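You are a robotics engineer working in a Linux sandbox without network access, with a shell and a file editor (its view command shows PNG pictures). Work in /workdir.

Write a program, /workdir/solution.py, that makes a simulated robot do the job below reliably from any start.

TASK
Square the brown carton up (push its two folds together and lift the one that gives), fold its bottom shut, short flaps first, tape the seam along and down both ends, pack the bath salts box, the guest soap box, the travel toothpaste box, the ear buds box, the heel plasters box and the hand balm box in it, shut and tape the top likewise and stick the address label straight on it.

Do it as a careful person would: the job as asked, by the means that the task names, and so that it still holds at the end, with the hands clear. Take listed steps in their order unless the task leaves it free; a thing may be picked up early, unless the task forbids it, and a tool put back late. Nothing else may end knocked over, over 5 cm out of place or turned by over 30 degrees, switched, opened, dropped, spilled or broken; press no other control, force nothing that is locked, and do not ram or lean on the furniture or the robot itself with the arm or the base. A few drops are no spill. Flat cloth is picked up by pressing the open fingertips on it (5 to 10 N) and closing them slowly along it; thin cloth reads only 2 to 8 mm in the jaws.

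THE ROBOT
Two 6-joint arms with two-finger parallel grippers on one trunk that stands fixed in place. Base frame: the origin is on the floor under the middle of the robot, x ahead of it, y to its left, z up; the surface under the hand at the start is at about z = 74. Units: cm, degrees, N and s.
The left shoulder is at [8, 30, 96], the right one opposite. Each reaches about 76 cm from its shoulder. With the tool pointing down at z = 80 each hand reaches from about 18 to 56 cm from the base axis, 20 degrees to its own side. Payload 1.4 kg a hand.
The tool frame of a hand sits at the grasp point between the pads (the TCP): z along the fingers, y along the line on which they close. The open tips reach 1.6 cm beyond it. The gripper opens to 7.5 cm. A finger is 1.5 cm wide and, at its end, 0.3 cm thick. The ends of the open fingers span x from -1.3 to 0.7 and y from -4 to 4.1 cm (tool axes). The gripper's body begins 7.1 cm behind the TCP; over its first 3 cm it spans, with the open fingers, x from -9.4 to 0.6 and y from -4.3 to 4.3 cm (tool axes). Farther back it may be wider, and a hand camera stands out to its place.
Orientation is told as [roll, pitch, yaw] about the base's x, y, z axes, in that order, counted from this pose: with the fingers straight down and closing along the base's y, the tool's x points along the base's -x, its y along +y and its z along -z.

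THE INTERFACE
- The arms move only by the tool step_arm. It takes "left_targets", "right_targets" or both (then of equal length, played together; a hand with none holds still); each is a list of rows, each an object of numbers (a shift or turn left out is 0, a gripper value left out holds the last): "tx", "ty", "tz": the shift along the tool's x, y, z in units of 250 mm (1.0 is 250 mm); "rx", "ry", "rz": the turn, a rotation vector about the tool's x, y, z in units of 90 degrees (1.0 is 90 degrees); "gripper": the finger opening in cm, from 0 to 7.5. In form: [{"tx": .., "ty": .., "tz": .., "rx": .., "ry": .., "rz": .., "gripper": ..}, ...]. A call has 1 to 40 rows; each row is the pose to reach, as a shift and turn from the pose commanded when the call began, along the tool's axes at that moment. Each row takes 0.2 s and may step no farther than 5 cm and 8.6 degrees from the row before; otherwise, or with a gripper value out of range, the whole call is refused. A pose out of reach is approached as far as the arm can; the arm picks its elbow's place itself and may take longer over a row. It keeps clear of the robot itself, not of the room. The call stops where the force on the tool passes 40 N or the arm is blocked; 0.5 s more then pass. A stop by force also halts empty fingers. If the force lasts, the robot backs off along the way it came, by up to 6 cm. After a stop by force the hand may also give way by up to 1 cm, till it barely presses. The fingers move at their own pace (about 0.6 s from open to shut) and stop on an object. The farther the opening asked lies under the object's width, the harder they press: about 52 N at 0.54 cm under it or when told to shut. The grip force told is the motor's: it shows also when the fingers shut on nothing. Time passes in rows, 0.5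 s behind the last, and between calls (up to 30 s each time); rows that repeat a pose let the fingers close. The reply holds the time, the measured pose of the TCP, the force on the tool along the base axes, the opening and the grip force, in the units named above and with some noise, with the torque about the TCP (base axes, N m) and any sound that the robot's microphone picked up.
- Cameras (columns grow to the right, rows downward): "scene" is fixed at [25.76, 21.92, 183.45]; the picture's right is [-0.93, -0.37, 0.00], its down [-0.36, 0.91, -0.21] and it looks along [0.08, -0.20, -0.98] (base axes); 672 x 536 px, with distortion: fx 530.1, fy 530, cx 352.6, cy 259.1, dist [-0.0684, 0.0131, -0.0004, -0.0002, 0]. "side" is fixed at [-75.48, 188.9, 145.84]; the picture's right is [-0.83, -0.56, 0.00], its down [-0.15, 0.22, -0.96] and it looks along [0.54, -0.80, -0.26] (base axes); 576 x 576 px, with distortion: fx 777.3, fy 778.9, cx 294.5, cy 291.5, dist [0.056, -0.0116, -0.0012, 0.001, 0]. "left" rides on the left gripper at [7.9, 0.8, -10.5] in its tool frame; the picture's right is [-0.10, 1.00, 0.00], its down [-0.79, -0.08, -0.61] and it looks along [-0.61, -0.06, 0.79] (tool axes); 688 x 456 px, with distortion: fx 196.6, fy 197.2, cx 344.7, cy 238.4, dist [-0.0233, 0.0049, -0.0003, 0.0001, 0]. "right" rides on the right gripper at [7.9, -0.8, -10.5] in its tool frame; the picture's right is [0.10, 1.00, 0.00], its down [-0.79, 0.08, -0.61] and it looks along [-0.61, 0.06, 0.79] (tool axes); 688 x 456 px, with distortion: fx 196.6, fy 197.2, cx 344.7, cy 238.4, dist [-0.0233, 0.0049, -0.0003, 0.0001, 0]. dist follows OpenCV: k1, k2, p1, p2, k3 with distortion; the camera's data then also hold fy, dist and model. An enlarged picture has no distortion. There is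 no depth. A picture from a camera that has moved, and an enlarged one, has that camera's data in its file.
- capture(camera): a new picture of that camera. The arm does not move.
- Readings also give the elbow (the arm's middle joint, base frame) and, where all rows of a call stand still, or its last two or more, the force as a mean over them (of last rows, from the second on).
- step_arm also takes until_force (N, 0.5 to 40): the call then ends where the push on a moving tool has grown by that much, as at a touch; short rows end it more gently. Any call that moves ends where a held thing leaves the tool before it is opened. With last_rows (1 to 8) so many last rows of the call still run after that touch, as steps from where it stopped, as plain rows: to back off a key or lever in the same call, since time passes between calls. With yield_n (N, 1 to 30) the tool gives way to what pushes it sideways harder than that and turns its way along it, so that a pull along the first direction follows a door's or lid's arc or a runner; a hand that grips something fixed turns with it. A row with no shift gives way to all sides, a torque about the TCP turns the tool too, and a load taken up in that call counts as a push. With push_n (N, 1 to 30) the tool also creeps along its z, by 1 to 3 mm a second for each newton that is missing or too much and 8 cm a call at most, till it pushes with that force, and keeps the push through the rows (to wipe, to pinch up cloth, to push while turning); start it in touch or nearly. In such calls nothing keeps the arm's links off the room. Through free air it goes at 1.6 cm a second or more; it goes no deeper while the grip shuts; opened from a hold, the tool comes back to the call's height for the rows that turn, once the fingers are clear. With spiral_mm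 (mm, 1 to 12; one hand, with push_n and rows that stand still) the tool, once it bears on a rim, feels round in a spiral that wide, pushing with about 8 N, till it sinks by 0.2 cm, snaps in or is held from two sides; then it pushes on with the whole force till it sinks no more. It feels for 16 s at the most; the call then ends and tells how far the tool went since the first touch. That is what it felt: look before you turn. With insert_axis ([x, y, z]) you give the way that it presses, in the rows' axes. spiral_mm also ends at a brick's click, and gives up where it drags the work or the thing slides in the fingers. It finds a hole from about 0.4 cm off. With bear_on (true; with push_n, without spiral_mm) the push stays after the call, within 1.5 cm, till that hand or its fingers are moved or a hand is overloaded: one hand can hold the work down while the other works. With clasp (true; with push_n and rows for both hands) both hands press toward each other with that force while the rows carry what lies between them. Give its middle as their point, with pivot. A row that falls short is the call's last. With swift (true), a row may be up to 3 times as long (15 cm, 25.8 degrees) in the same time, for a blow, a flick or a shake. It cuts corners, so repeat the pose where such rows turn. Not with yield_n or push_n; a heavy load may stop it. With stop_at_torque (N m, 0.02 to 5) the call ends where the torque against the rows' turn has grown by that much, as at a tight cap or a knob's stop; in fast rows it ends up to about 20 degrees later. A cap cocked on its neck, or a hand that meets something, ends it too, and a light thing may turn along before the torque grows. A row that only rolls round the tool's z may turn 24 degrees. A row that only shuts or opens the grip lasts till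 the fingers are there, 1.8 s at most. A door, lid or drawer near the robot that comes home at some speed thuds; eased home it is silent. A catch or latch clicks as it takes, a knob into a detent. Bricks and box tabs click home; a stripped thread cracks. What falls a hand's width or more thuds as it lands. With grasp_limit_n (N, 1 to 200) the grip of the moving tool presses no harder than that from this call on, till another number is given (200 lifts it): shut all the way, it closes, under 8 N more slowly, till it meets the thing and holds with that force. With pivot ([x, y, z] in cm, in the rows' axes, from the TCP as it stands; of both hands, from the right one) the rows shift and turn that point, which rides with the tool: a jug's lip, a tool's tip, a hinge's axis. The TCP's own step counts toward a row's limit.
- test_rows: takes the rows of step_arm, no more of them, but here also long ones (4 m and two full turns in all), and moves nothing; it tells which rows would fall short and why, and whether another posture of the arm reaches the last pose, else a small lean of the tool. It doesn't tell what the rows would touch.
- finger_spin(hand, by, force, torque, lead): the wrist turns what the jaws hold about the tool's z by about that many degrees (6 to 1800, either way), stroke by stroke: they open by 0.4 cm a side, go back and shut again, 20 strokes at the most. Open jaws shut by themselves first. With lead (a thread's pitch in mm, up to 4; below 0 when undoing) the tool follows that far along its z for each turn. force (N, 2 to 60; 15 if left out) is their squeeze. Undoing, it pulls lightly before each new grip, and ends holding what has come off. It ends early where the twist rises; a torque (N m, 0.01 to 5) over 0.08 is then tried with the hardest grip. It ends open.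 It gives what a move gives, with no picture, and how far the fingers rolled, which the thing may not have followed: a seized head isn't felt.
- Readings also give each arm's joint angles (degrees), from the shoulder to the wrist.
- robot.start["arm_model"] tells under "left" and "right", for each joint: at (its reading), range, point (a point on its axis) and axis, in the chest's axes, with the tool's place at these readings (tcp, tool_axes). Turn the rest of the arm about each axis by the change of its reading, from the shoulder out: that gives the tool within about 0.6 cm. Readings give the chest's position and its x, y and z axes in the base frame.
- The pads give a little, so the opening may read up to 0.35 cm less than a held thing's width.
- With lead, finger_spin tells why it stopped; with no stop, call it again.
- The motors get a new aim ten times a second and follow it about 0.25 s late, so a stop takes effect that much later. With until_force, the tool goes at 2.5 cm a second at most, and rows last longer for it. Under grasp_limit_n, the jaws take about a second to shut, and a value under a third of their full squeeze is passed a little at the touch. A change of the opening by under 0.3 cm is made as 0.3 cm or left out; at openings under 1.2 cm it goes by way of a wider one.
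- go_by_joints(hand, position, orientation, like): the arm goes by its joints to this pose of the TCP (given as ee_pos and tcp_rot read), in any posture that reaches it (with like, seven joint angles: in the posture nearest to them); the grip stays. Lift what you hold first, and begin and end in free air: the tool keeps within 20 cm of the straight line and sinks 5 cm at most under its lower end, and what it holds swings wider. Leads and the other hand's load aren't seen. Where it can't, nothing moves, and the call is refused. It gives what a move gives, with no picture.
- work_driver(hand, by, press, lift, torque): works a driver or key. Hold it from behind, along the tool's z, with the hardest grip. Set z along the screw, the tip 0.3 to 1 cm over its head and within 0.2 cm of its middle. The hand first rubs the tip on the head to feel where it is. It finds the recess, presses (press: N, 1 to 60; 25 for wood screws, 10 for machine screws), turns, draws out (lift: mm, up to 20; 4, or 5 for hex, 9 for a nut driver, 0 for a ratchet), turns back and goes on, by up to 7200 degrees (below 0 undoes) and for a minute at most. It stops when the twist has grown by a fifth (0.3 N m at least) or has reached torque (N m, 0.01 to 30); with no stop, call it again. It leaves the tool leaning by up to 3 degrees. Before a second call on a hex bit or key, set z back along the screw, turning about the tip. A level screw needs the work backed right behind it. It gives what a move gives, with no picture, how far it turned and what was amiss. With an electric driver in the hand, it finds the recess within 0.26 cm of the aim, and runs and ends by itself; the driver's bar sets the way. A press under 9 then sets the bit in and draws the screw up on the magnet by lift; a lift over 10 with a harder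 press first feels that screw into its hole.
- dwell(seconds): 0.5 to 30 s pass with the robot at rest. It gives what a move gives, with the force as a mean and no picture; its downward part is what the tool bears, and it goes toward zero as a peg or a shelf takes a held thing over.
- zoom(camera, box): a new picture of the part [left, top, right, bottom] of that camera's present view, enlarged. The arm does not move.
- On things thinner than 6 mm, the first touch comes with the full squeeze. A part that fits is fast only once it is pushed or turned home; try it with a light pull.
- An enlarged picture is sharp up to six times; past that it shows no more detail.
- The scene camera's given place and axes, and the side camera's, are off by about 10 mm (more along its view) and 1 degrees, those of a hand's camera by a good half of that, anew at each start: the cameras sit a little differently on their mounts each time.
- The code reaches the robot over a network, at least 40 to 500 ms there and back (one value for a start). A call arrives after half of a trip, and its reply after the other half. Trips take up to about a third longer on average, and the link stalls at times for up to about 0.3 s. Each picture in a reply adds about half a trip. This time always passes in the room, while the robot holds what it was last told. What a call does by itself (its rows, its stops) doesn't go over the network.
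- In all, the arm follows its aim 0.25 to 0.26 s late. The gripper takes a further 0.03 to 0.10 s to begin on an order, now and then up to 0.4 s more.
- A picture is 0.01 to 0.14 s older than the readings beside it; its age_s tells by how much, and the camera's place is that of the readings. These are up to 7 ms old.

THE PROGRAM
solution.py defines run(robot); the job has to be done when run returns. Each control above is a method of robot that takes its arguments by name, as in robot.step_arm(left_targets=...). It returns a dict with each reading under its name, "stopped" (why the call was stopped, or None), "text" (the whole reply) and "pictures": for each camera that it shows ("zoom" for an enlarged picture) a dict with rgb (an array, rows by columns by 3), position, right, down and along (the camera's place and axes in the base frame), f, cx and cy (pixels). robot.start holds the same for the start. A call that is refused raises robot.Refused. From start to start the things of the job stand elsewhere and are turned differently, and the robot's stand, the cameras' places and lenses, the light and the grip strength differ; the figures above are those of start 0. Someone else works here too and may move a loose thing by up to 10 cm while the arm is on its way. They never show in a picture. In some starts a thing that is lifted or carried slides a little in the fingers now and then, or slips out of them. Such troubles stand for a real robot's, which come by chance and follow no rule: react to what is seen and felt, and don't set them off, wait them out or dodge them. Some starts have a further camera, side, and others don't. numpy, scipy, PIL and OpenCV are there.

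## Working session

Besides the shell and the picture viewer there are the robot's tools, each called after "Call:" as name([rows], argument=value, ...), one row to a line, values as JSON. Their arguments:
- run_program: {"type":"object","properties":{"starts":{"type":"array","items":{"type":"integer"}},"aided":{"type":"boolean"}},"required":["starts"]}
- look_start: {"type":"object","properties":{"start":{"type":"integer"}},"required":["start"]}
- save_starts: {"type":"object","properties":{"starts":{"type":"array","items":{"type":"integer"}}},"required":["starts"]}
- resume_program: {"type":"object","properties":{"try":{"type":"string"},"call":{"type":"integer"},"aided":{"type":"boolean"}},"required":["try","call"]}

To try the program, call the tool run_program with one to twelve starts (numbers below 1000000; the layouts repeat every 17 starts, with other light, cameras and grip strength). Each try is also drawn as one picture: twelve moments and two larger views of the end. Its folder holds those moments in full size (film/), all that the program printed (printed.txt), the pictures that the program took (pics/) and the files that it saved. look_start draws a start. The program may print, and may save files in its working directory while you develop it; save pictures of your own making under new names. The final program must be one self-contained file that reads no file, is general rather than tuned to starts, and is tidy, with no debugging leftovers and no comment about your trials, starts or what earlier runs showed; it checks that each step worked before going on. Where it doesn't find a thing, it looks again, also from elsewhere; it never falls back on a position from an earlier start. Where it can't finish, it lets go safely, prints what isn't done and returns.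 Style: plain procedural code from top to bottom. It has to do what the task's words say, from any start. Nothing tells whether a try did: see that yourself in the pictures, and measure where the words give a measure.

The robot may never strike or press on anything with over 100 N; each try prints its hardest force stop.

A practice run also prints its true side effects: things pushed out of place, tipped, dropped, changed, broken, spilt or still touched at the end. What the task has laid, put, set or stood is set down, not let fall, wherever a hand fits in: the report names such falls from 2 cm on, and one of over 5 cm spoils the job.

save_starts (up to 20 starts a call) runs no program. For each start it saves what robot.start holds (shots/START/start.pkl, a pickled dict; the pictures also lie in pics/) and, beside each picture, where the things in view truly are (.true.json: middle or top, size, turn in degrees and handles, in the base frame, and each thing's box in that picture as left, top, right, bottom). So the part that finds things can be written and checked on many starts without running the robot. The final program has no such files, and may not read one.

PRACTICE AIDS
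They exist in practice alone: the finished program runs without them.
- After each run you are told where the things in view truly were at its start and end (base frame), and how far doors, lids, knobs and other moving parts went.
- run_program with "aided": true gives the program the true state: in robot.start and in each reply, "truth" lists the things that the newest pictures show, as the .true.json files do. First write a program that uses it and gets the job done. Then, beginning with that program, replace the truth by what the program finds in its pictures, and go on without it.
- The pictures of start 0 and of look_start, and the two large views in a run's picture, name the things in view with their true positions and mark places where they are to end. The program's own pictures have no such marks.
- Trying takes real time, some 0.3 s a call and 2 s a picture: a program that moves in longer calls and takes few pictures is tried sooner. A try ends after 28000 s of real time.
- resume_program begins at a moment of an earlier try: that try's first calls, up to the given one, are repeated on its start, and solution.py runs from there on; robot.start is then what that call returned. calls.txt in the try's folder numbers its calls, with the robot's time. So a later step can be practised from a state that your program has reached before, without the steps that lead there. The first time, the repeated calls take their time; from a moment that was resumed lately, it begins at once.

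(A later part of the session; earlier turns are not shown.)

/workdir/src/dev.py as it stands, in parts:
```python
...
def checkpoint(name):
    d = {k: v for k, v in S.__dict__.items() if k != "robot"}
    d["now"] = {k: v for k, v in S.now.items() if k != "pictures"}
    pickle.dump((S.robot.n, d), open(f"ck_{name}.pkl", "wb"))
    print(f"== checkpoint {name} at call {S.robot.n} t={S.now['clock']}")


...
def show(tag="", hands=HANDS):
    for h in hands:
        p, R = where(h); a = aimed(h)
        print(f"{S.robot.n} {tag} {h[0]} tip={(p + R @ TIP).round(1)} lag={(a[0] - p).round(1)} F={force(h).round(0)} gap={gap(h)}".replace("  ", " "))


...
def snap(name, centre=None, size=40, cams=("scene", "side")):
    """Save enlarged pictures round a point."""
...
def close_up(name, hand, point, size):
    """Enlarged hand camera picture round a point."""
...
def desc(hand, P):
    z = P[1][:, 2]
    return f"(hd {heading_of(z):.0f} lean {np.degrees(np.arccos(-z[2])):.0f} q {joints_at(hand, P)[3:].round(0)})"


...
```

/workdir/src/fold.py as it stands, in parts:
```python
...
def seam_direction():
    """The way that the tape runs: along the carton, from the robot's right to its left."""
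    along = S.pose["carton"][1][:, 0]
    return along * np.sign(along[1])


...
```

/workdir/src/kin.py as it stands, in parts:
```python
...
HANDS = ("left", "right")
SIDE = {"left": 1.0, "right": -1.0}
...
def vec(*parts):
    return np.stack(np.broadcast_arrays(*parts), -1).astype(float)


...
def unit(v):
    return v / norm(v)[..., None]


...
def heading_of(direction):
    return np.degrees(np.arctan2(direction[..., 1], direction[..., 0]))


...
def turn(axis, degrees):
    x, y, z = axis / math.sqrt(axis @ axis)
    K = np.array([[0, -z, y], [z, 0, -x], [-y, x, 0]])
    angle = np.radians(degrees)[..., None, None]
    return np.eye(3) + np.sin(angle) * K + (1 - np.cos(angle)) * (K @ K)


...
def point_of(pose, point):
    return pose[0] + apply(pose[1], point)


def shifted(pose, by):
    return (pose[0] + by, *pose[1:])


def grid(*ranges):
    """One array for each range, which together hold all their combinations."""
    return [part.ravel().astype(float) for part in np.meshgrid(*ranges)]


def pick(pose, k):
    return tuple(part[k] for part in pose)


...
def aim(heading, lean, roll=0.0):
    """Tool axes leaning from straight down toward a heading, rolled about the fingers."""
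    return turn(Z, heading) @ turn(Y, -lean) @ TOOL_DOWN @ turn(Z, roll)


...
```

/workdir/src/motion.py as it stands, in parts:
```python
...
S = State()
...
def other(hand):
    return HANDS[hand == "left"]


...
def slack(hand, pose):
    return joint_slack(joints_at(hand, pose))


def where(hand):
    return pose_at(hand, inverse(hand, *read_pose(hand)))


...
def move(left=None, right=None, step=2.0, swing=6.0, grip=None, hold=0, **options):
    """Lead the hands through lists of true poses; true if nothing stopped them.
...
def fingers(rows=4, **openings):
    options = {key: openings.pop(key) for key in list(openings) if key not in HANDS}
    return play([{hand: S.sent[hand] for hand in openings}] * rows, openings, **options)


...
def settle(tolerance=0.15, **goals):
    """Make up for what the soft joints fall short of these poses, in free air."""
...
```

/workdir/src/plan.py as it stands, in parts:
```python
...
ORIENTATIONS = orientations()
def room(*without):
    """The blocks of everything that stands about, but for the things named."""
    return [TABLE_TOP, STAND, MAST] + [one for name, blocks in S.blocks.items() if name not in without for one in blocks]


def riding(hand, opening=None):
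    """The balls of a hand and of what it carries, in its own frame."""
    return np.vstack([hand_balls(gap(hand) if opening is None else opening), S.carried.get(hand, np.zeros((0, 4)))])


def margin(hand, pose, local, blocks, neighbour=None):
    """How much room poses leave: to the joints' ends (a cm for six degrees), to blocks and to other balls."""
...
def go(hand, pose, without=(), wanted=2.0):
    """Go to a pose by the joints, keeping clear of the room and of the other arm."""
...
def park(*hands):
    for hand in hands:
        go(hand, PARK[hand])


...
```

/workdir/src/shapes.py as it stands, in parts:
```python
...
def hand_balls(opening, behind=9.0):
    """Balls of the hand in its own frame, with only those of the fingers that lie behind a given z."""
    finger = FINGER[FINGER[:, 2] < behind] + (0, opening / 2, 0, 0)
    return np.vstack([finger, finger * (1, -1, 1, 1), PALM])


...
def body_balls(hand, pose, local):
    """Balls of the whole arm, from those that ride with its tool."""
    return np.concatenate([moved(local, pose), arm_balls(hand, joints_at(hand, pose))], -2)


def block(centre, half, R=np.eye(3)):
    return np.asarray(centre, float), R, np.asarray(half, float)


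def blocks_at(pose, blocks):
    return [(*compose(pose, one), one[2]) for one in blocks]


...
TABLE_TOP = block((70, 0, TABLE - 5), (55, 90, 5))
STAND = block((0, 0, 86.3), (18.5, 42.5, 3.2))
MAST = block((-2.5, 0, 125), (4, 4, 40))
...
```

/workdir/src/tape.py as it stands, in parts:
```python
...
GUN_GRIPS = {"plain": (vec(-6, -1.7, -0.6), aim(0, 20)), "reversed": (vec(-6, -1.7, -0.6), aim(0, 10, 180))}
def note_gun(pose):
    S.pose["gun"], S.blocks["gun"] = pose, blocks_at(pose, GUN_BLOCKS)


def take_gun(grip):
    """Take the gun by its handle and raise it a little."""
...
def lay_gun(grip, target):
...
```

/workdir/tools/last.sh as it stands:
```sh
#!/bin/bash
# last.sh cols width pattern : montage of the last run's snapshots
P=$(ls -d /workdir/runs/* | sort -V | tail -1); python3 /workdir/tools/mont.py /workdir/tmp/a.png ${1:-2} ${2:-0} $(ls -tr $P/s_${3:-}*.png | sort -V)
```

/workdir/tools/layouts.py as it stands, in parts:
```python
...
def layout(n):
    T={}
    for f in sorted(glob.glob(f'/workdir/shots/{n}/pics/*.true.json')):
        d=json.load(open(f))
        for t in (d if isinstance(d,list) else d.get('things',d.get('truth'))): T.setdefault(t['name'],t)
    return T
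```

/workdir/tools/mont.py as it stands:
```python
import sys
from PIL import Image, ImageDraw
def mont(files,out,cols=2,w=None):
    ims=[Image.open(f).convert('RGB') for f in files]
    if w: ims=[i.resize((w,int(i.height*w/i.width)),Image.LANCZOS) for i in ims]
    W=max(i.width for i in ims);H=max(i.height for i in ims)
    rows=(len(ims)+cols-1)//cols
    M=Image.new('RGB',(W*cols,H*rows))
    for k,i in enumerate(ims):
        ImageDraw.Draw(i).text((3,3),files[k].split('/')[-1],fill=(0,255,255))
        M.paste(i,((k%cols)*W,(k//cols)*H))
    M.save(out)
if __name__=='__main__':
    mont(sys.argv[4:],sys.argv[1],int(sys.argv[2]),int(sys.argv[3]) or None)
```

View /workdir/runs/072_start5/s_b.png

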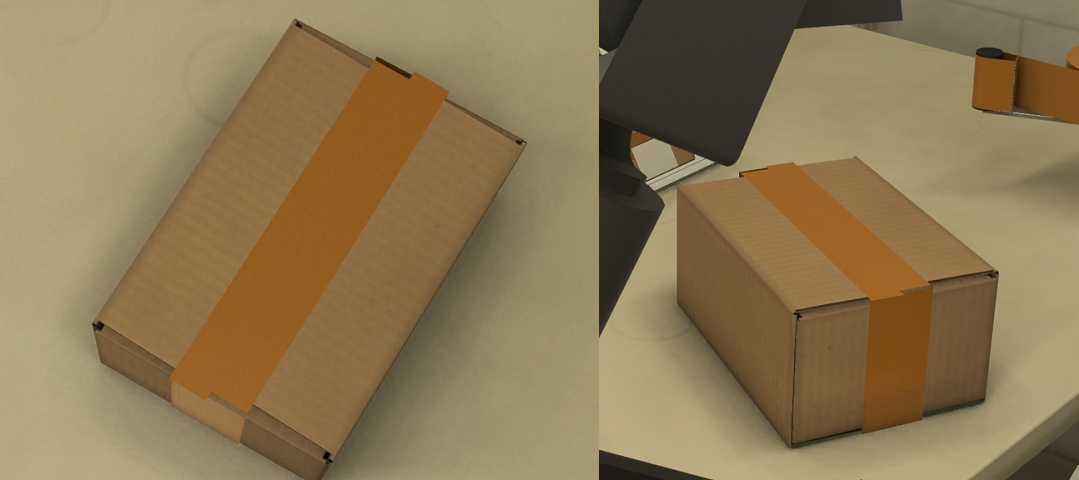

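View /workdir/runs/072_start5/s_a.png

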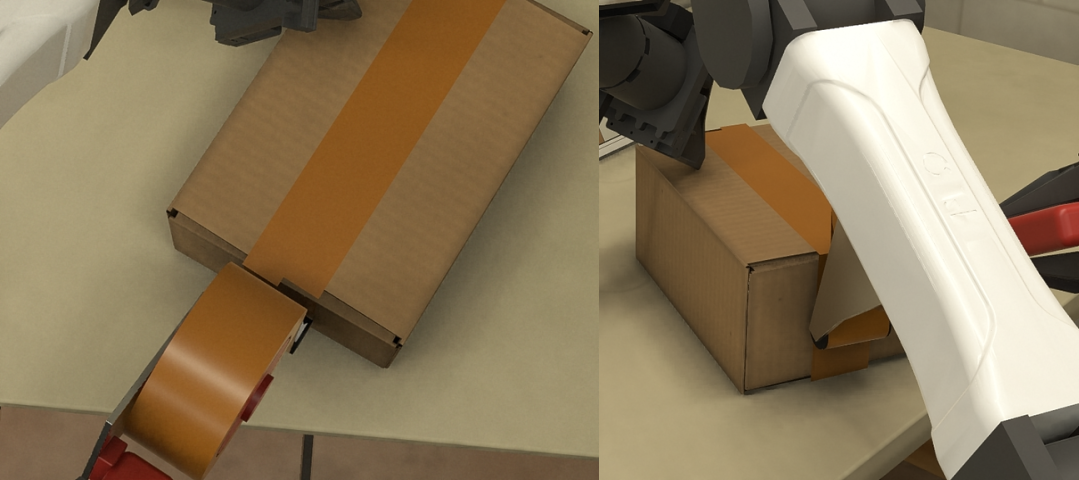

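View /workdir/runs/072_start5/film.png

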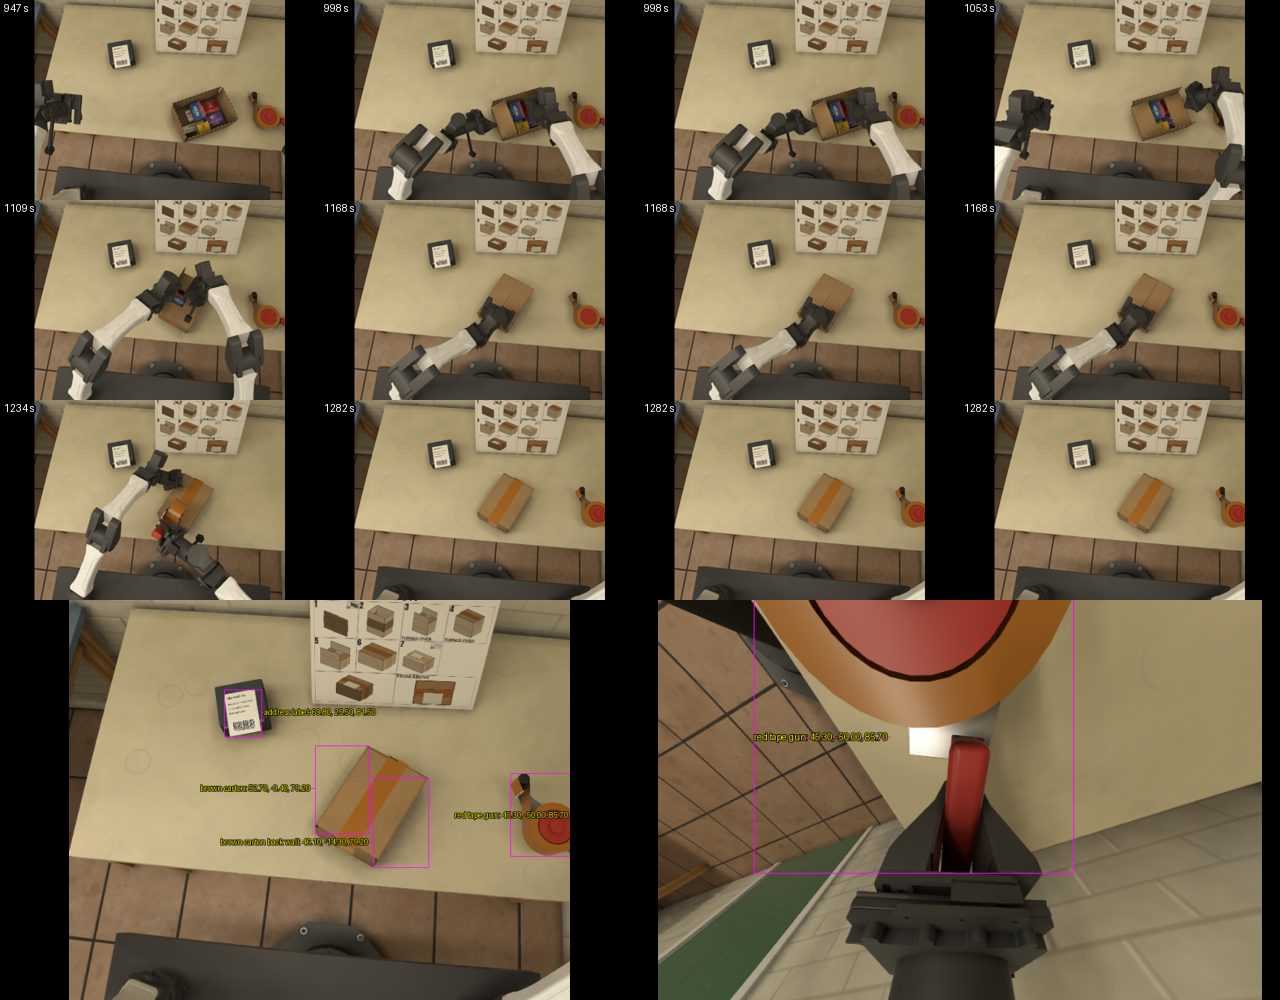

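```bash
cd /workdir && ls pics tmp | head -120; ls runs/002* runs/003* runs/004* runs/005* | head -60; python3 - <<'E'
import json
d=json.load(open('/workdir/shots/5/pics/000_scene.true.json'))
for t in d if isinstance(d,list) else d['things']:
    if 'carton' not in t['name'] or 'inside' in t['name']: print(t)
E
```

```text
pics:

tmp:
a.png
b.png
c.png
cal3.pkl
cal5.pkl
cal9.pkl
lay.py
m.py
m0.png
m12.png
m6.png
o.py
p.py
p2.py
p3.py
p4.py
p5.py
p6.py
p7.py
p8.py
t.py
t2.py
t3.py
t4.py
runs/002_start5:
calls.txt
film
film.png
pics
printed.txt
solution.py

runs/003_start5:
calls.txt
ck_end.pkl
film
film.png
pics
printed.txt
s_a.png
s_b.png
s_c.png
s_d.png
s_e.png
s_f.png
s_g.png
s_h.png
solution.py

runs/004_start5:
calls.txt
ck_end.pkl
film
film.png
pics
printed.txt
s_g0.png
s_g1.png
s_g2.png
s_g3.png
s_g4.png
s_g5.png
solution.py

runs/005_start12:
calls.txt
ck_end.pkl
ck_in.pkl
ck_sq.pkl
film
film.png
pics
printed.txt
s_0.png
s_1.png
s_3.png
s_5.png
s_9.png
solution.py
{'name': 'bath salts box', 'centre': [52.3, 31.6, 76.0], 'size': [8.8, 5.2, 4.0], 'yaw': -140.0, 'tilt': 0, 'foot_top_z': [74.0, 78.0], 'box': [165, 219, 211, 270]}
{'name': 'brown carton inside', 'top': [45.8, 3.5, 81.8], 'size': [20.8, 13.8], 'yaw': -90.0}
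{'name': 'guest soap box', 'centre': [43.6, 20.6, 75.5], 'size': [8.2, 5.2, 3.0], 'yaw': 149.0, 'tilt': 0, 'foot_top_z': [74.0, 77.0], 'box': [255, 282, 269, 291]}
{'name': 'travel toothpaste box', 'centre': [70.2, 3.2, 75.4], 'size': [11.5, 3.4, 2.8], 'yaw': -93.0, 'tilt': 0, 'foot_top_z': [74.0, 76.8], 'box': [324, 158, 387, 187]}
{'name': 'ear buds box', 'centre': [60.4, -30.4, 75.9], 'size': [7.8, 4.8, 3.8], 'yaw': 28.0, 'tilt': 0, 'foot_top_z': [74.0, 77.8], 'box': [510, 209, 557, 262]}
{'name': 'heel plasters box', 'centre': [54.5, 46.1, 75.2], 'size': [7.5, 5.0, 2.4], 'yaw': -149.0, 'tilt': 0, 'foot_top_z': [74.0, 76.4], 'box': [98, 208, 140, 256]}
{'name': 'hand balm box', 'centre': [46.7, -31.2, 76.0], 'size': [5.6, 4.8, 4.0], 'yaw': -75.0, 'tilt': 0, 'foot_top_z': [74.0, 78.0], 'box': [515, 290, 559, 325]}
{'name': 'address label', 'centre': [69.8, 25.5, 81.5], 'size': [7.6, 11.4, 0.0], 'yaw': -74.0, 'tilt': 0, 'foot_top_z': [81.4, 81.6], 'box': [208, 120, 258, 183]}
```

```bash
cd /workdir && python3 tools/mont.py tmp/a.png 3 600 runs/003_start5/s_*.png; ls runs/002_start5/pics
```

```text
000_left.json
000_left.png
000_right.json
000_right.png
000_scene.json
000_scene.png
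000_side.json
000_side.png
003_scene.json
003_scene.png
004_zoom.json
004_zoom.png
005_zoom.json
005_zoom.png
006_zoom.json
006_zoom.png
007_zoom.json
007_zoom.png
008_zoom.json
008_zoom.png
009_zoom.json
009_zoom.png
010_zoom.json
010_zoom.png
011_zoom.json
011_zoom.png
012_zoom.json
012_zoom.png
013_zoom.json
013_zoom.png
```

View /workdir/tmp/a.png

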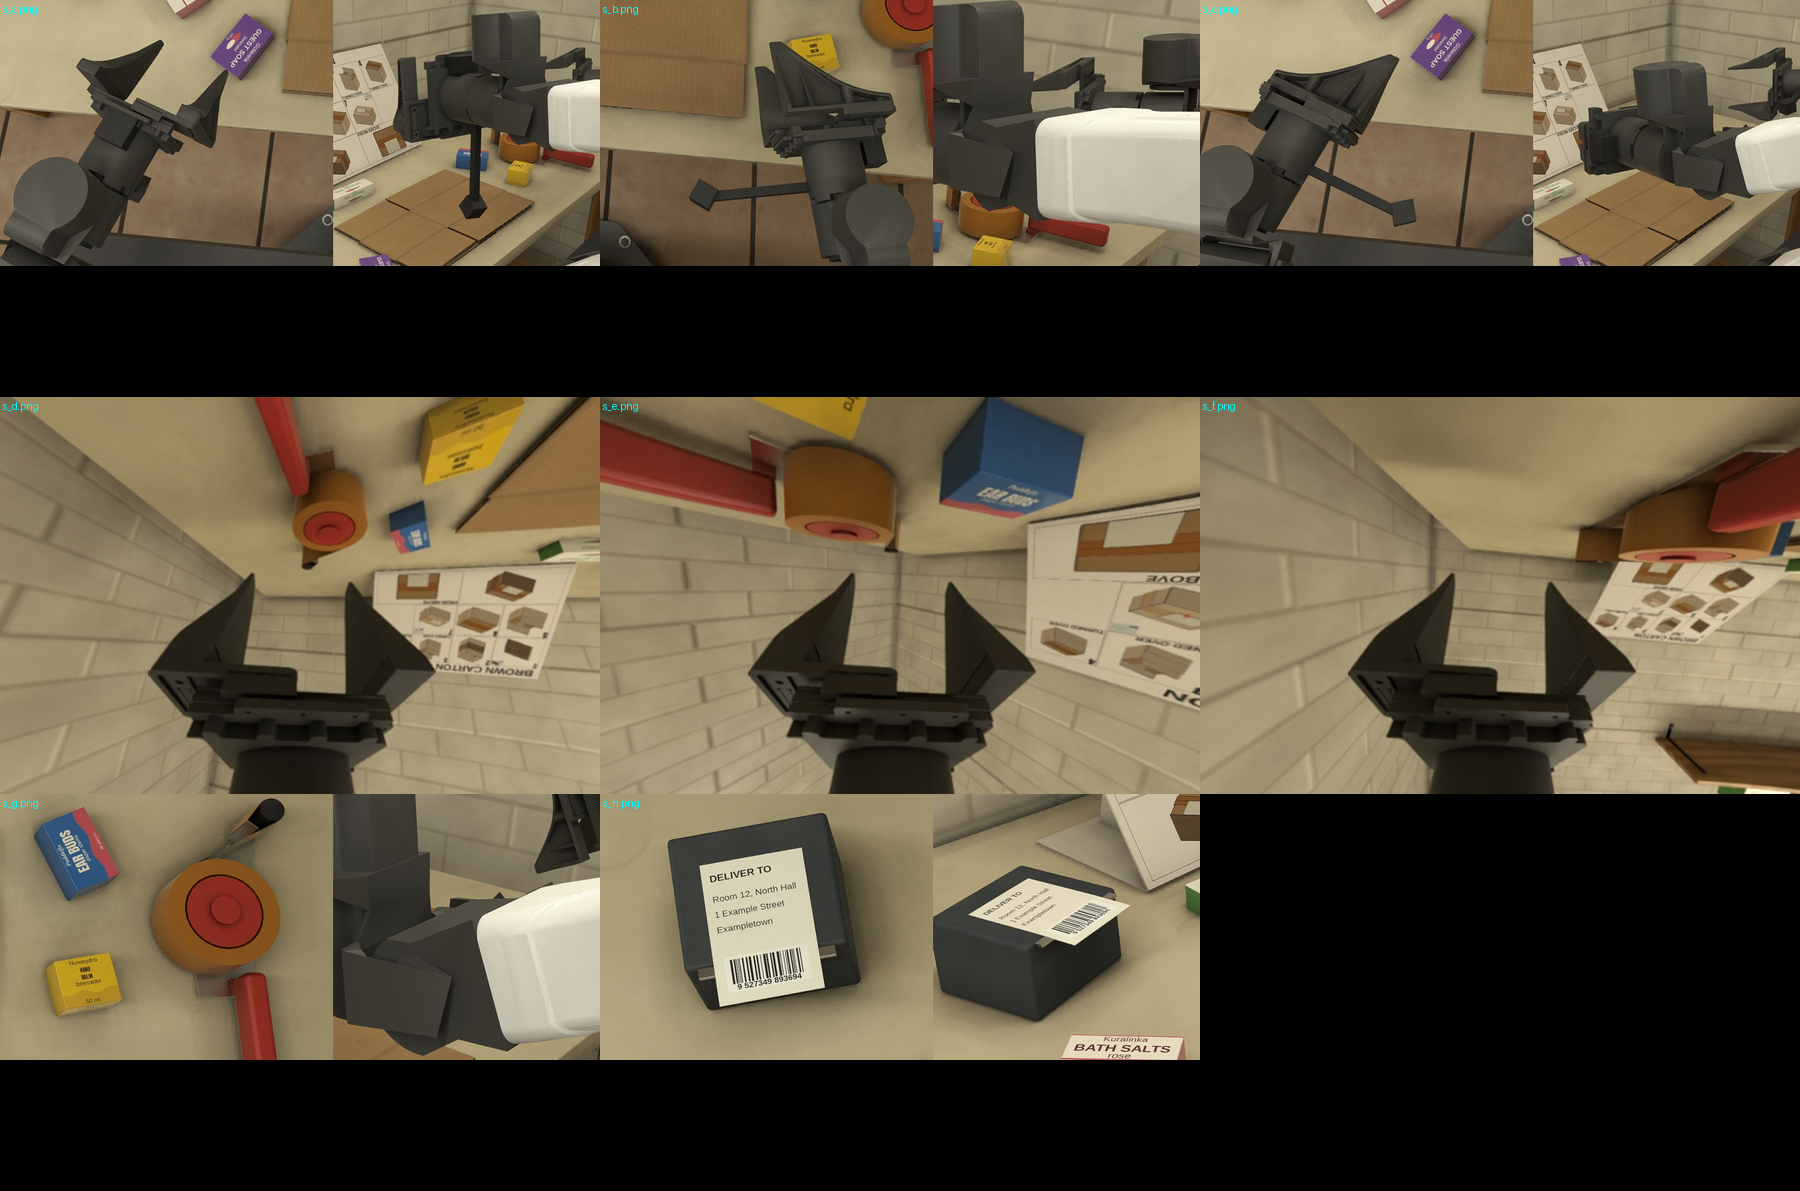

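```bash
cd /workdir; python3 tools/mont.py tmp/a.png 5 330 runs/002_start5/pics/*zoom.png
```

```text
(no output)
```

View /workdir/tmp/a.png

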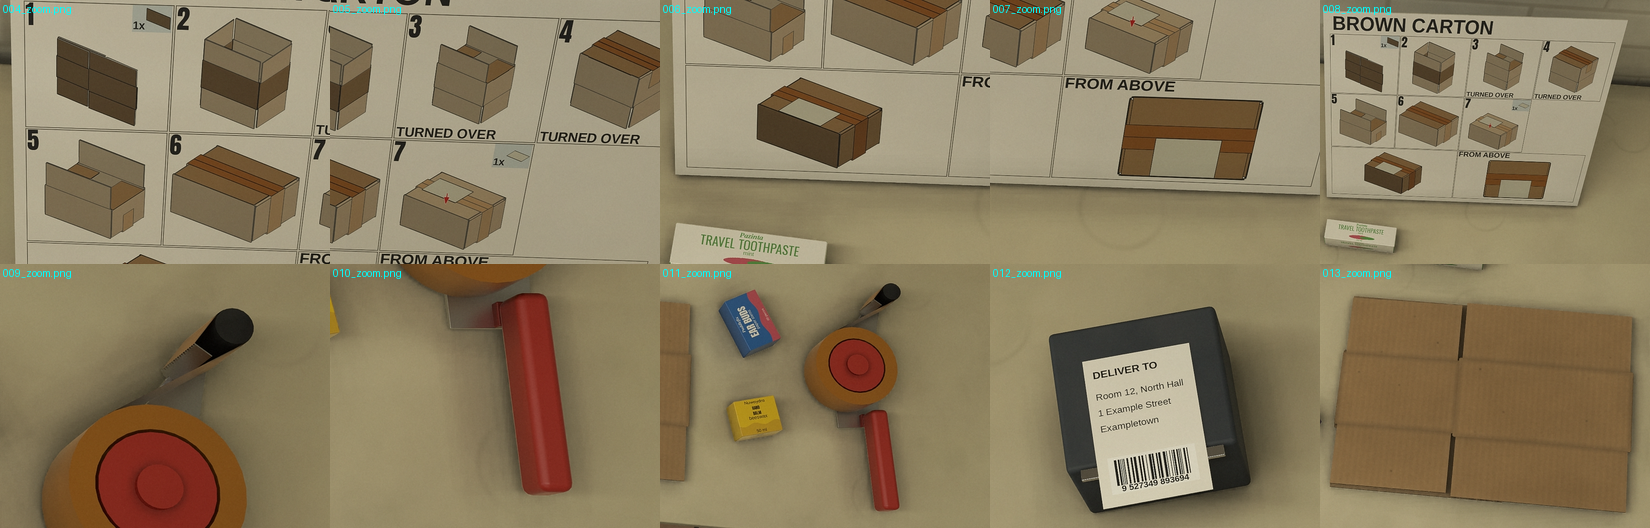

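```bash
cd /workdir && cat build.py tools/lib.py tools/layouts.py; cat > tmp/l1.py <<'E'
exec(open('/workdir/tools/lib.py').read())
sys.path.insert(0,'/workdir/tools')
exec(open('/workdir/tools/layouts.py').read())
import json
for n in range(17):
    T={}
    for cam in ('scene','side','left','right'):
        try: d=json.load(open(f'/workdir/shots/{n}/pics/000_{cam}.true.json'))
        except: continue
        for t in d if isinstance(d,list) else d['things']: T[t['name']]=t
    l=T['address label']; g=T.get('red tape gun'); c=T['brown carton']
    print(n,l['centre'],l['yaw'],'gun',g and (g['centre'],g['yaw']),'carton',c['centre'],c['yaw'])
E
python3 tmp/l1.py
```

```text
#!/usr/bin/env python3
"""build.py exp.py [checkpoint.pkl] -> solution.py (dev build)"""
import sys, os, pickle, base64
parts = [p.strip() for p in open('src/ORDER').read().split()]
src = ''.join(open(f'src/{p}.py').read() for p in parts) + open('src/dev.py').read()
resume = 'None'
if len(sys.argv) > 2:
    raw = open(sys.argv[2], 'rb').read()
    n = pickle.loads(raw)[0]
    print('resume', os.path.dirname(sys.argv[2]), 'call', n)
    resume = f'__import__("base64").b64decode({base64.b64encode(raw)!r})'
src += '\n\n' + open(sys.argv[1]).read()
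src += f'''

def run(robot):
    resume = {resume}
    dev_begin(robot, resume)
    if not resume:
        dev_cams(robot)
    try:
        main()
    except Exception:
        traceback.print_exc(file=__import__("sys").stdout)
    checkpoint("end")
'''
open('solution.py', 'w').write(src)
compile(src, 'solution.py', 'exec')
import os
os.chdir('/workdir')
_src=''.join(open(f'src/{p}.py').read() for p in open('src/ORDER').read().split())+open('src/dev.py').read()
exec(compile(_src,'lib','exec'))
S.flaw={h:np.zeros(18) for h in HANDS}; S.goal,S.load,S.carried,S.pose,S.blocks,S.flaps={},{},{},{},{},{}
import json,glob
def layout(n):
    T={}
    for f in sorted(glob.glob(f'/workdir/shots/{n}/pics/*.true.json')):
        d=json.load(open(f))
        for t in (d if isinstance(d,list) else d.get('things',d.get('truth'))): T.setdefault(t['name'],t)
    return TTraceback (most recent call last):
  File "/workdir/tmp/l1.py", line 2, in <module>
    sys.path.insert(0,'/workdir/tools')
    ^^^
NameError: name 'sys' is not defined. Did you forget to import 'sys'?
```

```bash
cd /workdir && cat > tmp/l1.py <<'E'
exec(open('/workdir/tools/lib.py').read())
exec(open('/workdir/tools/layouts.py').read())
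for n in range(17):
    T=layout(n)
    l=T['address label']; g=T.get('red tape gun'); c=T['brown carton']
    P=np.array(l['centre']),turn(Z,l['yaw'])
    # label frame: +y to the far end?  pinch at the overhanging end
    out=[]
    for hand in HANDS:
        slant,lean,flip=grid(range(-60,61,10),range(45,91,5),(1,-1))
        R=aim(l['yaw']+90+slant,lean,90*flip)
        pose=point_of(P,vec(0,-5.0,0))+0*R[:,0],R
        m=margin(hand,pose,hand_balls(3.0),[TABLE_TOP,STAND,MAST]+blocks_at(P,[block((0,3.2,-3.9),(6.5,6.2,3.7))]))
        ok=m>0.7
        if ok.any():
            k=np.argmax(ok*(200+lean-abs(slant)*0.3)); out.append(f"{hand[0]}: lean {lean[k]:.0f} slant {slant[k]:.0f} flip {flip[k]:.0f} m {m[k]:.1f}")
    print(n,l['centre'],l['yaw'],'gun',g and (g['centre'][:2],g['yaw']),'carton',c['centre'][:2],c['yaw'],*out)
E
python3 tmp/l1.py
```

```text
0 [63.1, 33.4, 81.5] -91.0 gun None carton [39.8, 4.5] -59.0 l: lean 80 slant 0 flip -1 m 0.7
1 [61.7, 40.8, 81.5] -101.0 gun None carton [48.7, 7.1] -86.0 l: lean 80 slant 0 flip 1 m 0.7
2 [64.7, 18.4, 81.5] -80.0 gun None carton [49.2, -9.2] -91.0 l: lean 80 slant 0 flip 1 m 0.7 r: lean 80 slant 0 flip 1 m 0.7
3 [58.7, 35.6, 81.5] -112.0 gun None carton [43.6, 1.1] -86.0 l: lean 80 slant 0 flip -1 m 0.7
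4 [60.7, 33.7, 81.5] -106.0 gun None carton [41.7, 0.3] -63.0 l: lean 80 slant 0 flip -1 m 0.7
5 [69.8, 25.5, 81.5] -74.0 gun None carton [50.3, 3.5] -90.0 l: lean 80 slant 0 flip 1 m 0.7
6 [67.0, 29.2, 81.5] -86.0 gun None carton [50.0, -4.4] -92.0 l: lean 80 slant 0 flip 1 m 0.7
7 [55.3, 41.4, 81.5] -101.0 gun None carton [38.1, 9.2] -78.0 l: lean 80 slant 0 flip -1 m 0.7
8 [62.8, 25.8, 81.5] -65.0 gun None carton [49.9, -10.3] -87.0 l: lean 80 slant 0 flip 1 m 0.7 r: lean 80 slant 0 flip 1 m 0.7
9 [58.5, 24.9, 81.5] -98.0 gun None carton [40.7, -9.2] -97.0 l: lean 75 slant 0 flip 1 m 0.7 r: lean 75 slant 20 flip 1 m 0.7
10 [45.9, 34.7, 81.5] -82.0 gun None carton [30.2, -1.0] -58.0 l: lean 70 slant 30 flip 1 m 0.8 r: lean 75 slant 20 flip 1 m 0.7
11 [50.1, 34.9, 81.5] -89.0 gun None carton [35.5, 11.6] -84.0 l: lean 75 slant -20 flip -1 m 0.7
12 [61.5, 37.5, 81.5] -90.0 gun None carton [49.0, 7.5] -90.0 l: lean 80 slant 0 flip -1 m 0.7
13 [66.6, 25.9, 81.5] -119.0 gun None carton [39.3, -1.3] -77.0 l: lean 80 slant 0 flip 1 m 0.7
14 [71.3, 28.5, 81.5] -103.0 gun None carton [47.3, 5.4] -97.0 l: lean 80 slant 0 flip 1 m 0.7
15 [56.1, 34.1, 81.5] -115.0 gun None carton [43.4, 7.9] -93.0 l: lean 80 slant 0 flip -1 m 0.7
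16 [44.9, 44.3, 81.5] -85.0 gun None carton [36.6, 10.4] -105.0 l: lean 75 slant -20 flip -1 m 0.7
```

```bash
cd /workdir && cat >> src/dev.py <<'E'


def peek(name, hand, eye, target, size):
    """dev: hand camera close-up from a place"""
    cam = vec(7.9, 0.8 * SIDE[hand], -10.5)
    R = ORIENTATIONS[ORIENTATIONS @ unit(vec(0.05, 0, 1)) @ unit(target - eye) > 0.96]
    poses = eye - R @ cam, R
    m = margin(hand, poses, riding(hand), room(), body_balls(other(hand), where(other(hand)), riding(other(hand))))
    k = m.argmax(); print('peek', name, m[k].round(1))
    if m[k] > 0.3:
        go(hand, pick(poses, k)); close_up(name, hand, target, size)
E
cat > exp/e49.py <<'E'
def main():
    GUN_GRIPS['reversed']=(vec(-6.5,-1.7,-1.5),GUN_GRIPS['reversed'][1])
    turned=(vec(45.7,-49.8,76.9), turn(Z,62.0))
    lay_gun(GUN_GRIPS['reversed'],turned)
    S.robot.capture(camera='scene'); g=S.robot.truth['red tape gun']; print(g)
    note_gun((np.array(g['centre']),turn(Z,g['yaw'])))
    take_gun(GUN_GRIPS['plain'])
    lay_gun(GUN_GRIPS['plain'],(vec(50.9,-45.2,76.9),turn(Z,5.0)))
    S.robot.capture(camera='scene'); print(S.robot.truth['red tape gun'])
    park('right')
    checkpoint('back')
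    t=seam_direction(); O=S.pose['carton'][0]; n=np.cross(t,Z)
    peek('a','left',O+28*t+14*Z+8*n,O+11.3*t+2*Z,16)
    park('left')
    for d in ((-16,-14,10),(-18,-12,12),(-20,-8,12)):
        peek('b%d'%d[2]+str(d[1]),'right',O+d[0]*t+d[1]*n+d[2]*Z,O-11.3*t+2*Z,16)
    park('right')
    L=S.pose['label']
    peek('c','left',point_of(L,vec(14,-20,6)),point_of(L,vec(0,-4,0)),14)
    peek('d','left',point_of(L,vec(0,-14,18)),point_of(L,vec(0,0,0)),20)
    checkpoint('looked')
E
python3 build.py exp/e49.py runs/072_start5/ck_taped.pkl
```

```text
resume runs/072_start5 call 540
```

Call:
resume_program(try="runs/072_start5", call=540, aided=true)

```text
start 5: the program ran to its end; ended at 1363 s after 40 calls; force stops 0; side effects: none; picture: runs/073_start5/film.png
truly, at the start (base frame, cm): brown carton middle [50.3, 3.5, 74.2], turned -90.0 degrees; bath salts box middle [52.3, 31.6, 76.0], turned -140.0 degrees; brown carton inside top [45.8, 3.5, 81.8], turned -90.0 degrees; guest soap box middle [43.6, 20.6, 75.5], turned 149.0 degrees; travel toothpaste box middle [70.2, 3.2, 75.4], turned -93.0 degrees; ear buds box middle [60.4, -30.4, 75.9], turned 28.0 degrees; heel plasters box middle [54.5, 46.1, 75.2], turned -149.0 degrees; hand balm box middle [46.7, -31.2, 76.0], turned -75.0 degrees; address label middle [69.8, 25.5, 81.5], turned -74.0 degrees; brown carton back bottom flap middle [41.3, -11.5, 75.1], turned to 0.0 degrees (shut 90.0, open 0.0); brown carton right bottom flap middle [41.7, -15.0, 74.4], turned to -0.0 degrees (shut 90.0, open 0.0); brown carton back wall middle [50.2, -11.5, 75.1], turned to 178.0 degrees (shut 90.0, open 0.0); brown carton front bottom flap middle [41.4, 3.5, 74.2], turned to 0.0 degrees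 (shut 90.0, open 0.0); brown carton left bottom flap middle [41.8, 7.0, 74.8], turned to 0.0 degrees (shut 90.0, open 0.0); brown carton left wall middle [50.3, 7.0, 74.8], turned to 2.0 degrees (shut 90.0, open 0.0); brown carton back top flap middle [59.1, -11.5, 75.1], turned to 0.0 degrees (shut 90.0, open 0.0)
truly, at the end (base frame, cm): brown carton middle [52.7, -0.4, 79.2], turned -28.0 degrees; address label middle [69.8, 25.5, 81.5], turned -74.0 degrees; label feeder middle [72.3, 26.2, 77.7], turned -74.0 degrees; brown carton front top flap middle [50.9, -3.8, 84.3], turned to 90.3 degrees (shut 90.0, open 0.0); brown carton left top flap middle [42.9, -3.8, 83.9], turned to 90.0 degrees (shut 90.0, open 0.0); brown carton right top flap middle [55.9, -10.9, 83.9], turned to 90.0 degrees (shut 90.0, open 0.0); brown carton left wall middle [39.5, -2.2, 79.2], turned to 87.4 degrees (shut 90.0, open 0.0)
truly, parts that move: brown carton back bottom flap turns from 90 (shut) to 0 (open) degrees: 0 at the start, 0 to 90 on the way, 90 at the end; brown carton right bottom flap turns from 90 (shut) to 0 (open) degrees: -0 at the start, -0 to 89.7 on the way, 89.7 at the end; brown carton back wall turns from 90 (shut) to 0 (open) degrees: 178 at the start, 92.6 to 178 on the way, 92.6 at the end; brown carton front bottom flap turns from 90 (shut) to 0 (open) degrees: 0 at the start, 0 to 90 on the way, 90 at the end; brown carton left bottom flap turns from 90 (shut) to 0 (open) degrees: 0 at the start, 0 to 89.7 on the way, 89.7 at the end; brown carton left wall turns from 90 (shut) to 0 (open) degrees: 2 at the start, 2 to 87.4 on the way, 87.4 at the end; brown carton back top flap turns from 90 (shut) to 0 (open) degrees: 0 at the start, 0 to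 90.3 on the way, 90.2 at the end; brown carton front top flap turns from 90 (shut) to 0 (open) degrees: 32.5 at the start, 32.5 to 90.3 on the way, 90.3 at the end
{'name': 'red tape gun', 'centre': [45.5, -49.8, 76.9], 'size': [30.7, 12.5, 5.8], 'yaw': 61.0, 'tilt': 0, 'foot_top_z': [74.0, 79.8], 'handles': [[42.5, -58.9, 76.9]]}
{'name': 'red tape gun', 'centre': [50.9, -45.5, 76.9], 'size': [30.7, 12.5, 5.8], 'yaw': 4.0, 'tilt': 0, 'foot_top_z': [74.0, 79.8], 'handles': [[41.7, -47.8, 76.9]]}
== checkpoint back at call 559 t=1321.9
peek a 7.6
peek b10-14 5.7
peek b12-12 4.9
peek b12-8 1.3
peek c 3.7
peek d 8.3
== checkpoint looked at call 580 t=1362.7
== checkpoint end at call 580 t=1362.7
```

```bash
cd /workdir && tools/last.sh 3 560
```

```text
(no output)
```

View /workdir/tmp/a.png

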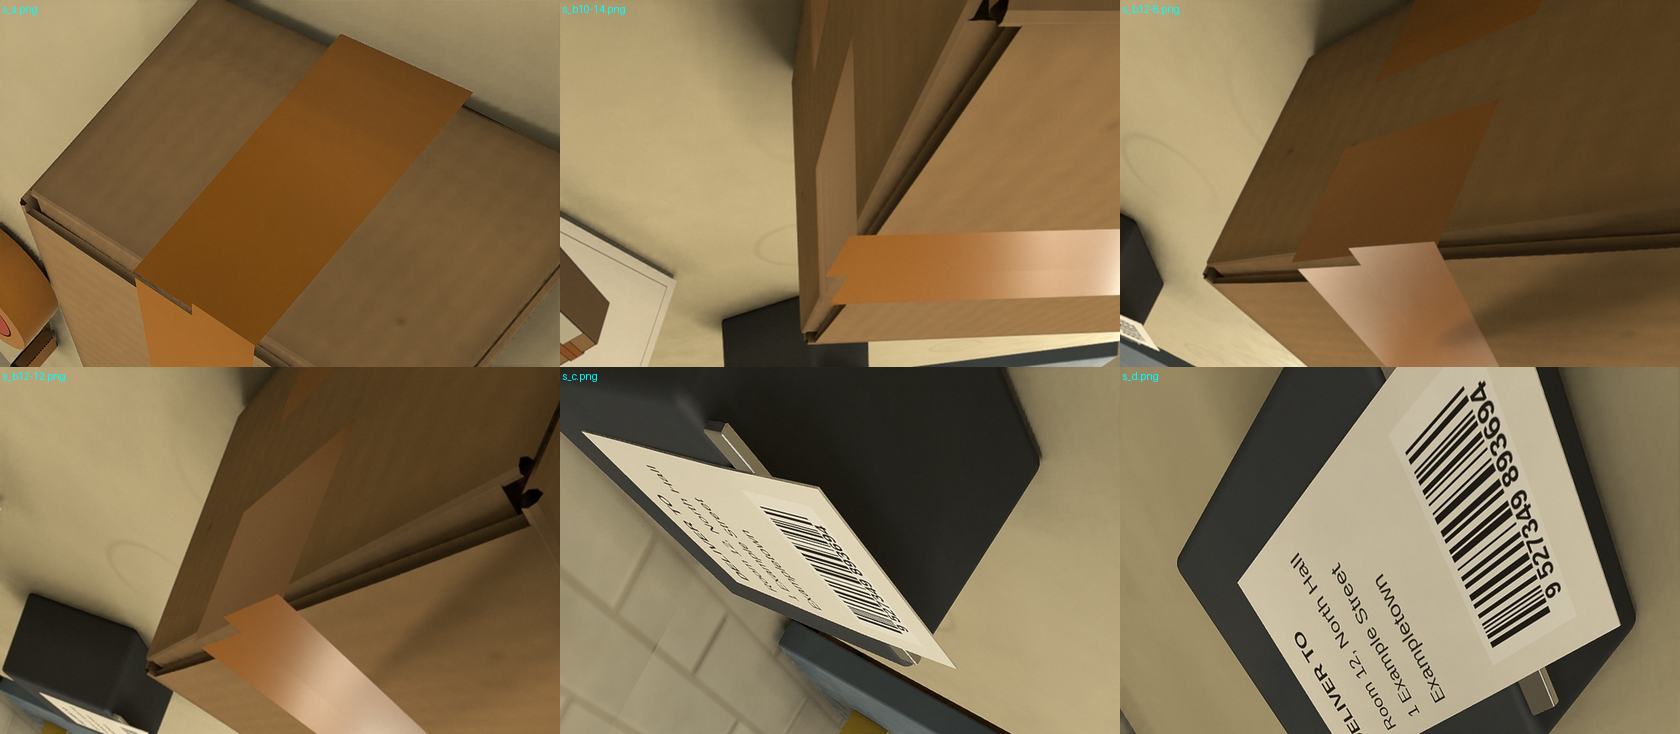

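```bash
cd /workdir && cat > exp/e50.py <<'E'
def lab(tag):
    S.robot.truth.pop('address label',None); S.robot.capture(camera='scene'); l=S.robot.truth.get('address label'); print(tag, l and {k:v for k,v in l.items() if k not in ('box','name','size')}); show('',['left'])
def main():
    L=S.pose['label']; hd=heading_of(L[1][:,1])
    S.blocks['feeder']=blocks_at(L,[block((0,3.2,-3.9),(6.5,6.2,3.7))])
    R=aim(hd,78,90)
    P=point_of(L,vec(0,-5.7+1.7,0))-R@vec(-0.3,0,1.6),R
    print(desc('left',P), slack('left',P))
    fingers(left=3.0)
    go('left',shifted(P,-5*L[1][:,1]))
    move([P],step=0.8,hold=1); settle(left=P); show('at',['left'])
    snap('a',L[0],25,('scene','side','left'))
    fingers(6,left=0); show('shut',['left'])
    checkpoint('pinched')
    move([shifted(P,-3*L[1][:,1]+0.3*Z)],step=0.5,hold=1); lab('3')
    snap('b',L[0],25,('scene','side','left'))
    move([shifted(P,-11*L[1][:,1]+1*Z)],step=0.5,hold=1); lab('11')
    move([shifted(P,-13*L[1][:,1]+8*Z)],step=1,hold=1); lab('up')
    snap('c',L[0]-12*L[1][:,1]+5*Z,30,('scene','side','left'))
    checkpoint('label')
E
python3 build.py exp/e50.py runs/073_start5/ck_looked.pkl
```

```text
resume runs/073_start5 call 580
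```

Call:
resume_program(try="runs/073_start5", call=580, aided=true)

```text
start 5: the program ran to its end; ended at 1390 s after 21 calls; force stops 0; side effects: parcel label is still touched; picture: runs/074_start5/film.png
truly, at the start (base frame, cm): brown carton middle [50.3, 3.5, 74.2], turned -90.0 degrees; bath salts box middle [52.3, 31.6, 76.0], turned -140.0 degrees; brown carton inside top [45.8, 3.5, 81.8], turned -90.0 degrees; guest soap box middle [43.6, 20.6, 75.5], turned 149.0 degrees; travel toothpaste box middle [70.2, 3.2, 75.4], turned -93.0 degrees; ear buds box middle [60.4, -30.4, 75.9], turned 28.0 degrees; heel plasters box middle [54.5, 46.1, 75.2], turned -149.0 degrees; hand balm box middle [46.7, -31.2, 76.0], turned -75.0 degrees; address label middle [69.8, 25.5, 81.5], turned -74.0 degrees; brown carton back bottom flap middle [41.3, -11.5, 75.1], turned to 0.0 degrees (shut 90.0, open 0.0); brown carton right bottom flap middle [41.7, -15.0, 74.4], turned to -0.0 degrees (shut 90.0, open 0.0); brown carton back wall middle [50.2, -11.5, 75.1], turned to 178.0 degrees (shut 90.0, open 0.0); brown carton front bottom flap middle [41.4, 3.5, 74.2], turned to 0.0 degrees (shut 90.0, open 0.0); brown carton left bottom flap middle [41.8, 7.0, 74.8], turned to 0.0 degrees (shut 90.0, open 0.0); brown carton left wall middle [50.3, 7.0, 74.8], turned to 2.0 degrees (shut 90.0, open 0.0); brown carton back top flap middle [59.1, -11.5, 75.1], turned to 0.0 degrees (shut 90.0, open 0.0)
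truly, at the end (base frame, cm): brown carton middle [52.7, -0.4, 79.2], turned -28.0 degrees; address label middle [56.7, 22.1, 87.3], turned -74.0 degrees; label feeder middle [72.3, 26.2, 77.7], turned -74.0 degrees; brown carton front top flap middle [50.9, -3.8, 84.3], turned to 90.3 degrees (shut 90.0, open 0.0); brown carton left top flap middle [42.9, -3.8, 83.9], turned to 90.0 degrees (shut 90.0, open 0.0); brown carton left wall middle [39.5, -2.2, 79.2], turned to 87.4 degrees (shut 90.0, open 0.0); brown carton front bottom flap middle [50.9, -3.8, 74.2], turned to 90.0 degrees (shut 90.0, open 0.0); brown carton back top flap middle [47.9, -10.9, 84.3], turned to 90.2 degrees (shut 90.0, open 0.0); brown carton right top flap middle [55.9, -10.9, 83.9], turned to 90.0 degrees (shut 90.0, open 0.0); brown carton right wall middle [59.3, -12.5, 79.2], turned to 87.4 degrees (shut 90.0, open 0.0); brown carton back wall middle [46.1, -14.3, 79.2], turned to 92.6 degrees (shut 90.0, open 0.0)
truly, parts that move: brown carton back bottom flap turns from 90 (shut) to 0 (open) degrees: 0 at the start, 0 to 0 on the way, 0 at the end; brown carton right bottom flap turns from 90 (shut) to 0 (open) degrees: -0 at the start, -0 to -0 on the way, -0 at the end; brown carton back wall turns from 90 (shut) to 0 (open) degrees: 178 at the start, 92.6 to 178 on the way, 92.6 at the end; brown carton front bottom flap turns from 90 (shut) to 0 (open) degrees: 0 at the start, 0 to 90 on the way, 90 at the end; brown carton left bottom flap turns from 90 (shut) to 0 (open) degrees: 0 at the start, 0 to 0 on the way, 0 at the end; brown carton left wall turns from 90 (shut) to 0 (open) degrees: 2 at the start, 2 to 87.4 on the way, 87.4 at the end; brown carton back top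 flap turns from 90 (shut) to 0 (open) degrees: 0 at the start, 0 to 90.2 on the way, 90.2 at the end; brown carton right wall turns from 90 (shut) to 0 (open) degrees: 87.4 at the start, 87.4 to 87.4 on the way, 87.4 at the end
(hd 16 lean 78 q [-55. -31.  82.]) 32.5771768390704
585 at l tip=[66. 24.5 81.6] lag=[-0.1 0. -0.3] F=[-5. -0. 3.] gap=2.99
589 shut l tip=[66.1 24.5 81.9] lag=[-0.2 0.1 -0.6] F=[-6. 0. 3.] gap=0.03
== checkpoint pinched at call 589 t=1379.6
3 {'centre': [66.2, 24.9, 82.3], 'yaw': -74.0, 'tilt': 30, 'foot_top_z': [80.4, 84.2]}
591 l tip=[62.8 23.7 81.1] lag=[ 0.2 -0.1 0.7] F=[ 4. -1. -4.] gap=0.03
11 {'centre': [58.5, 22.7, 80.0], 'yaw': -74.0, 'tilt': 28, 'foot_top_z': [77.6, 82.5]}
596 l tip=[55.2 21.5 82. ] lag=[ 0.1 -0.1 0.4] F=[ 3. -1. -3.] gap=0.03
up {'centre': [56.7, 22.1, 87.3], 'yaw': -74.0, 'tilt': 28, 'foot_top_z': [84.9, 89.7]}
598 l tip=[53.4 20.9 89.2] lag=[0.1 0. 0.3] F=[ 4. -2. -4.] gap=0.03
== checkpoint label at call 601 t=1389.5
== checkpoint end at call 601 t=1389.5
```

```bash
cd /workdir && tools/last.sh 1 1400
```

```text
(no output)
```

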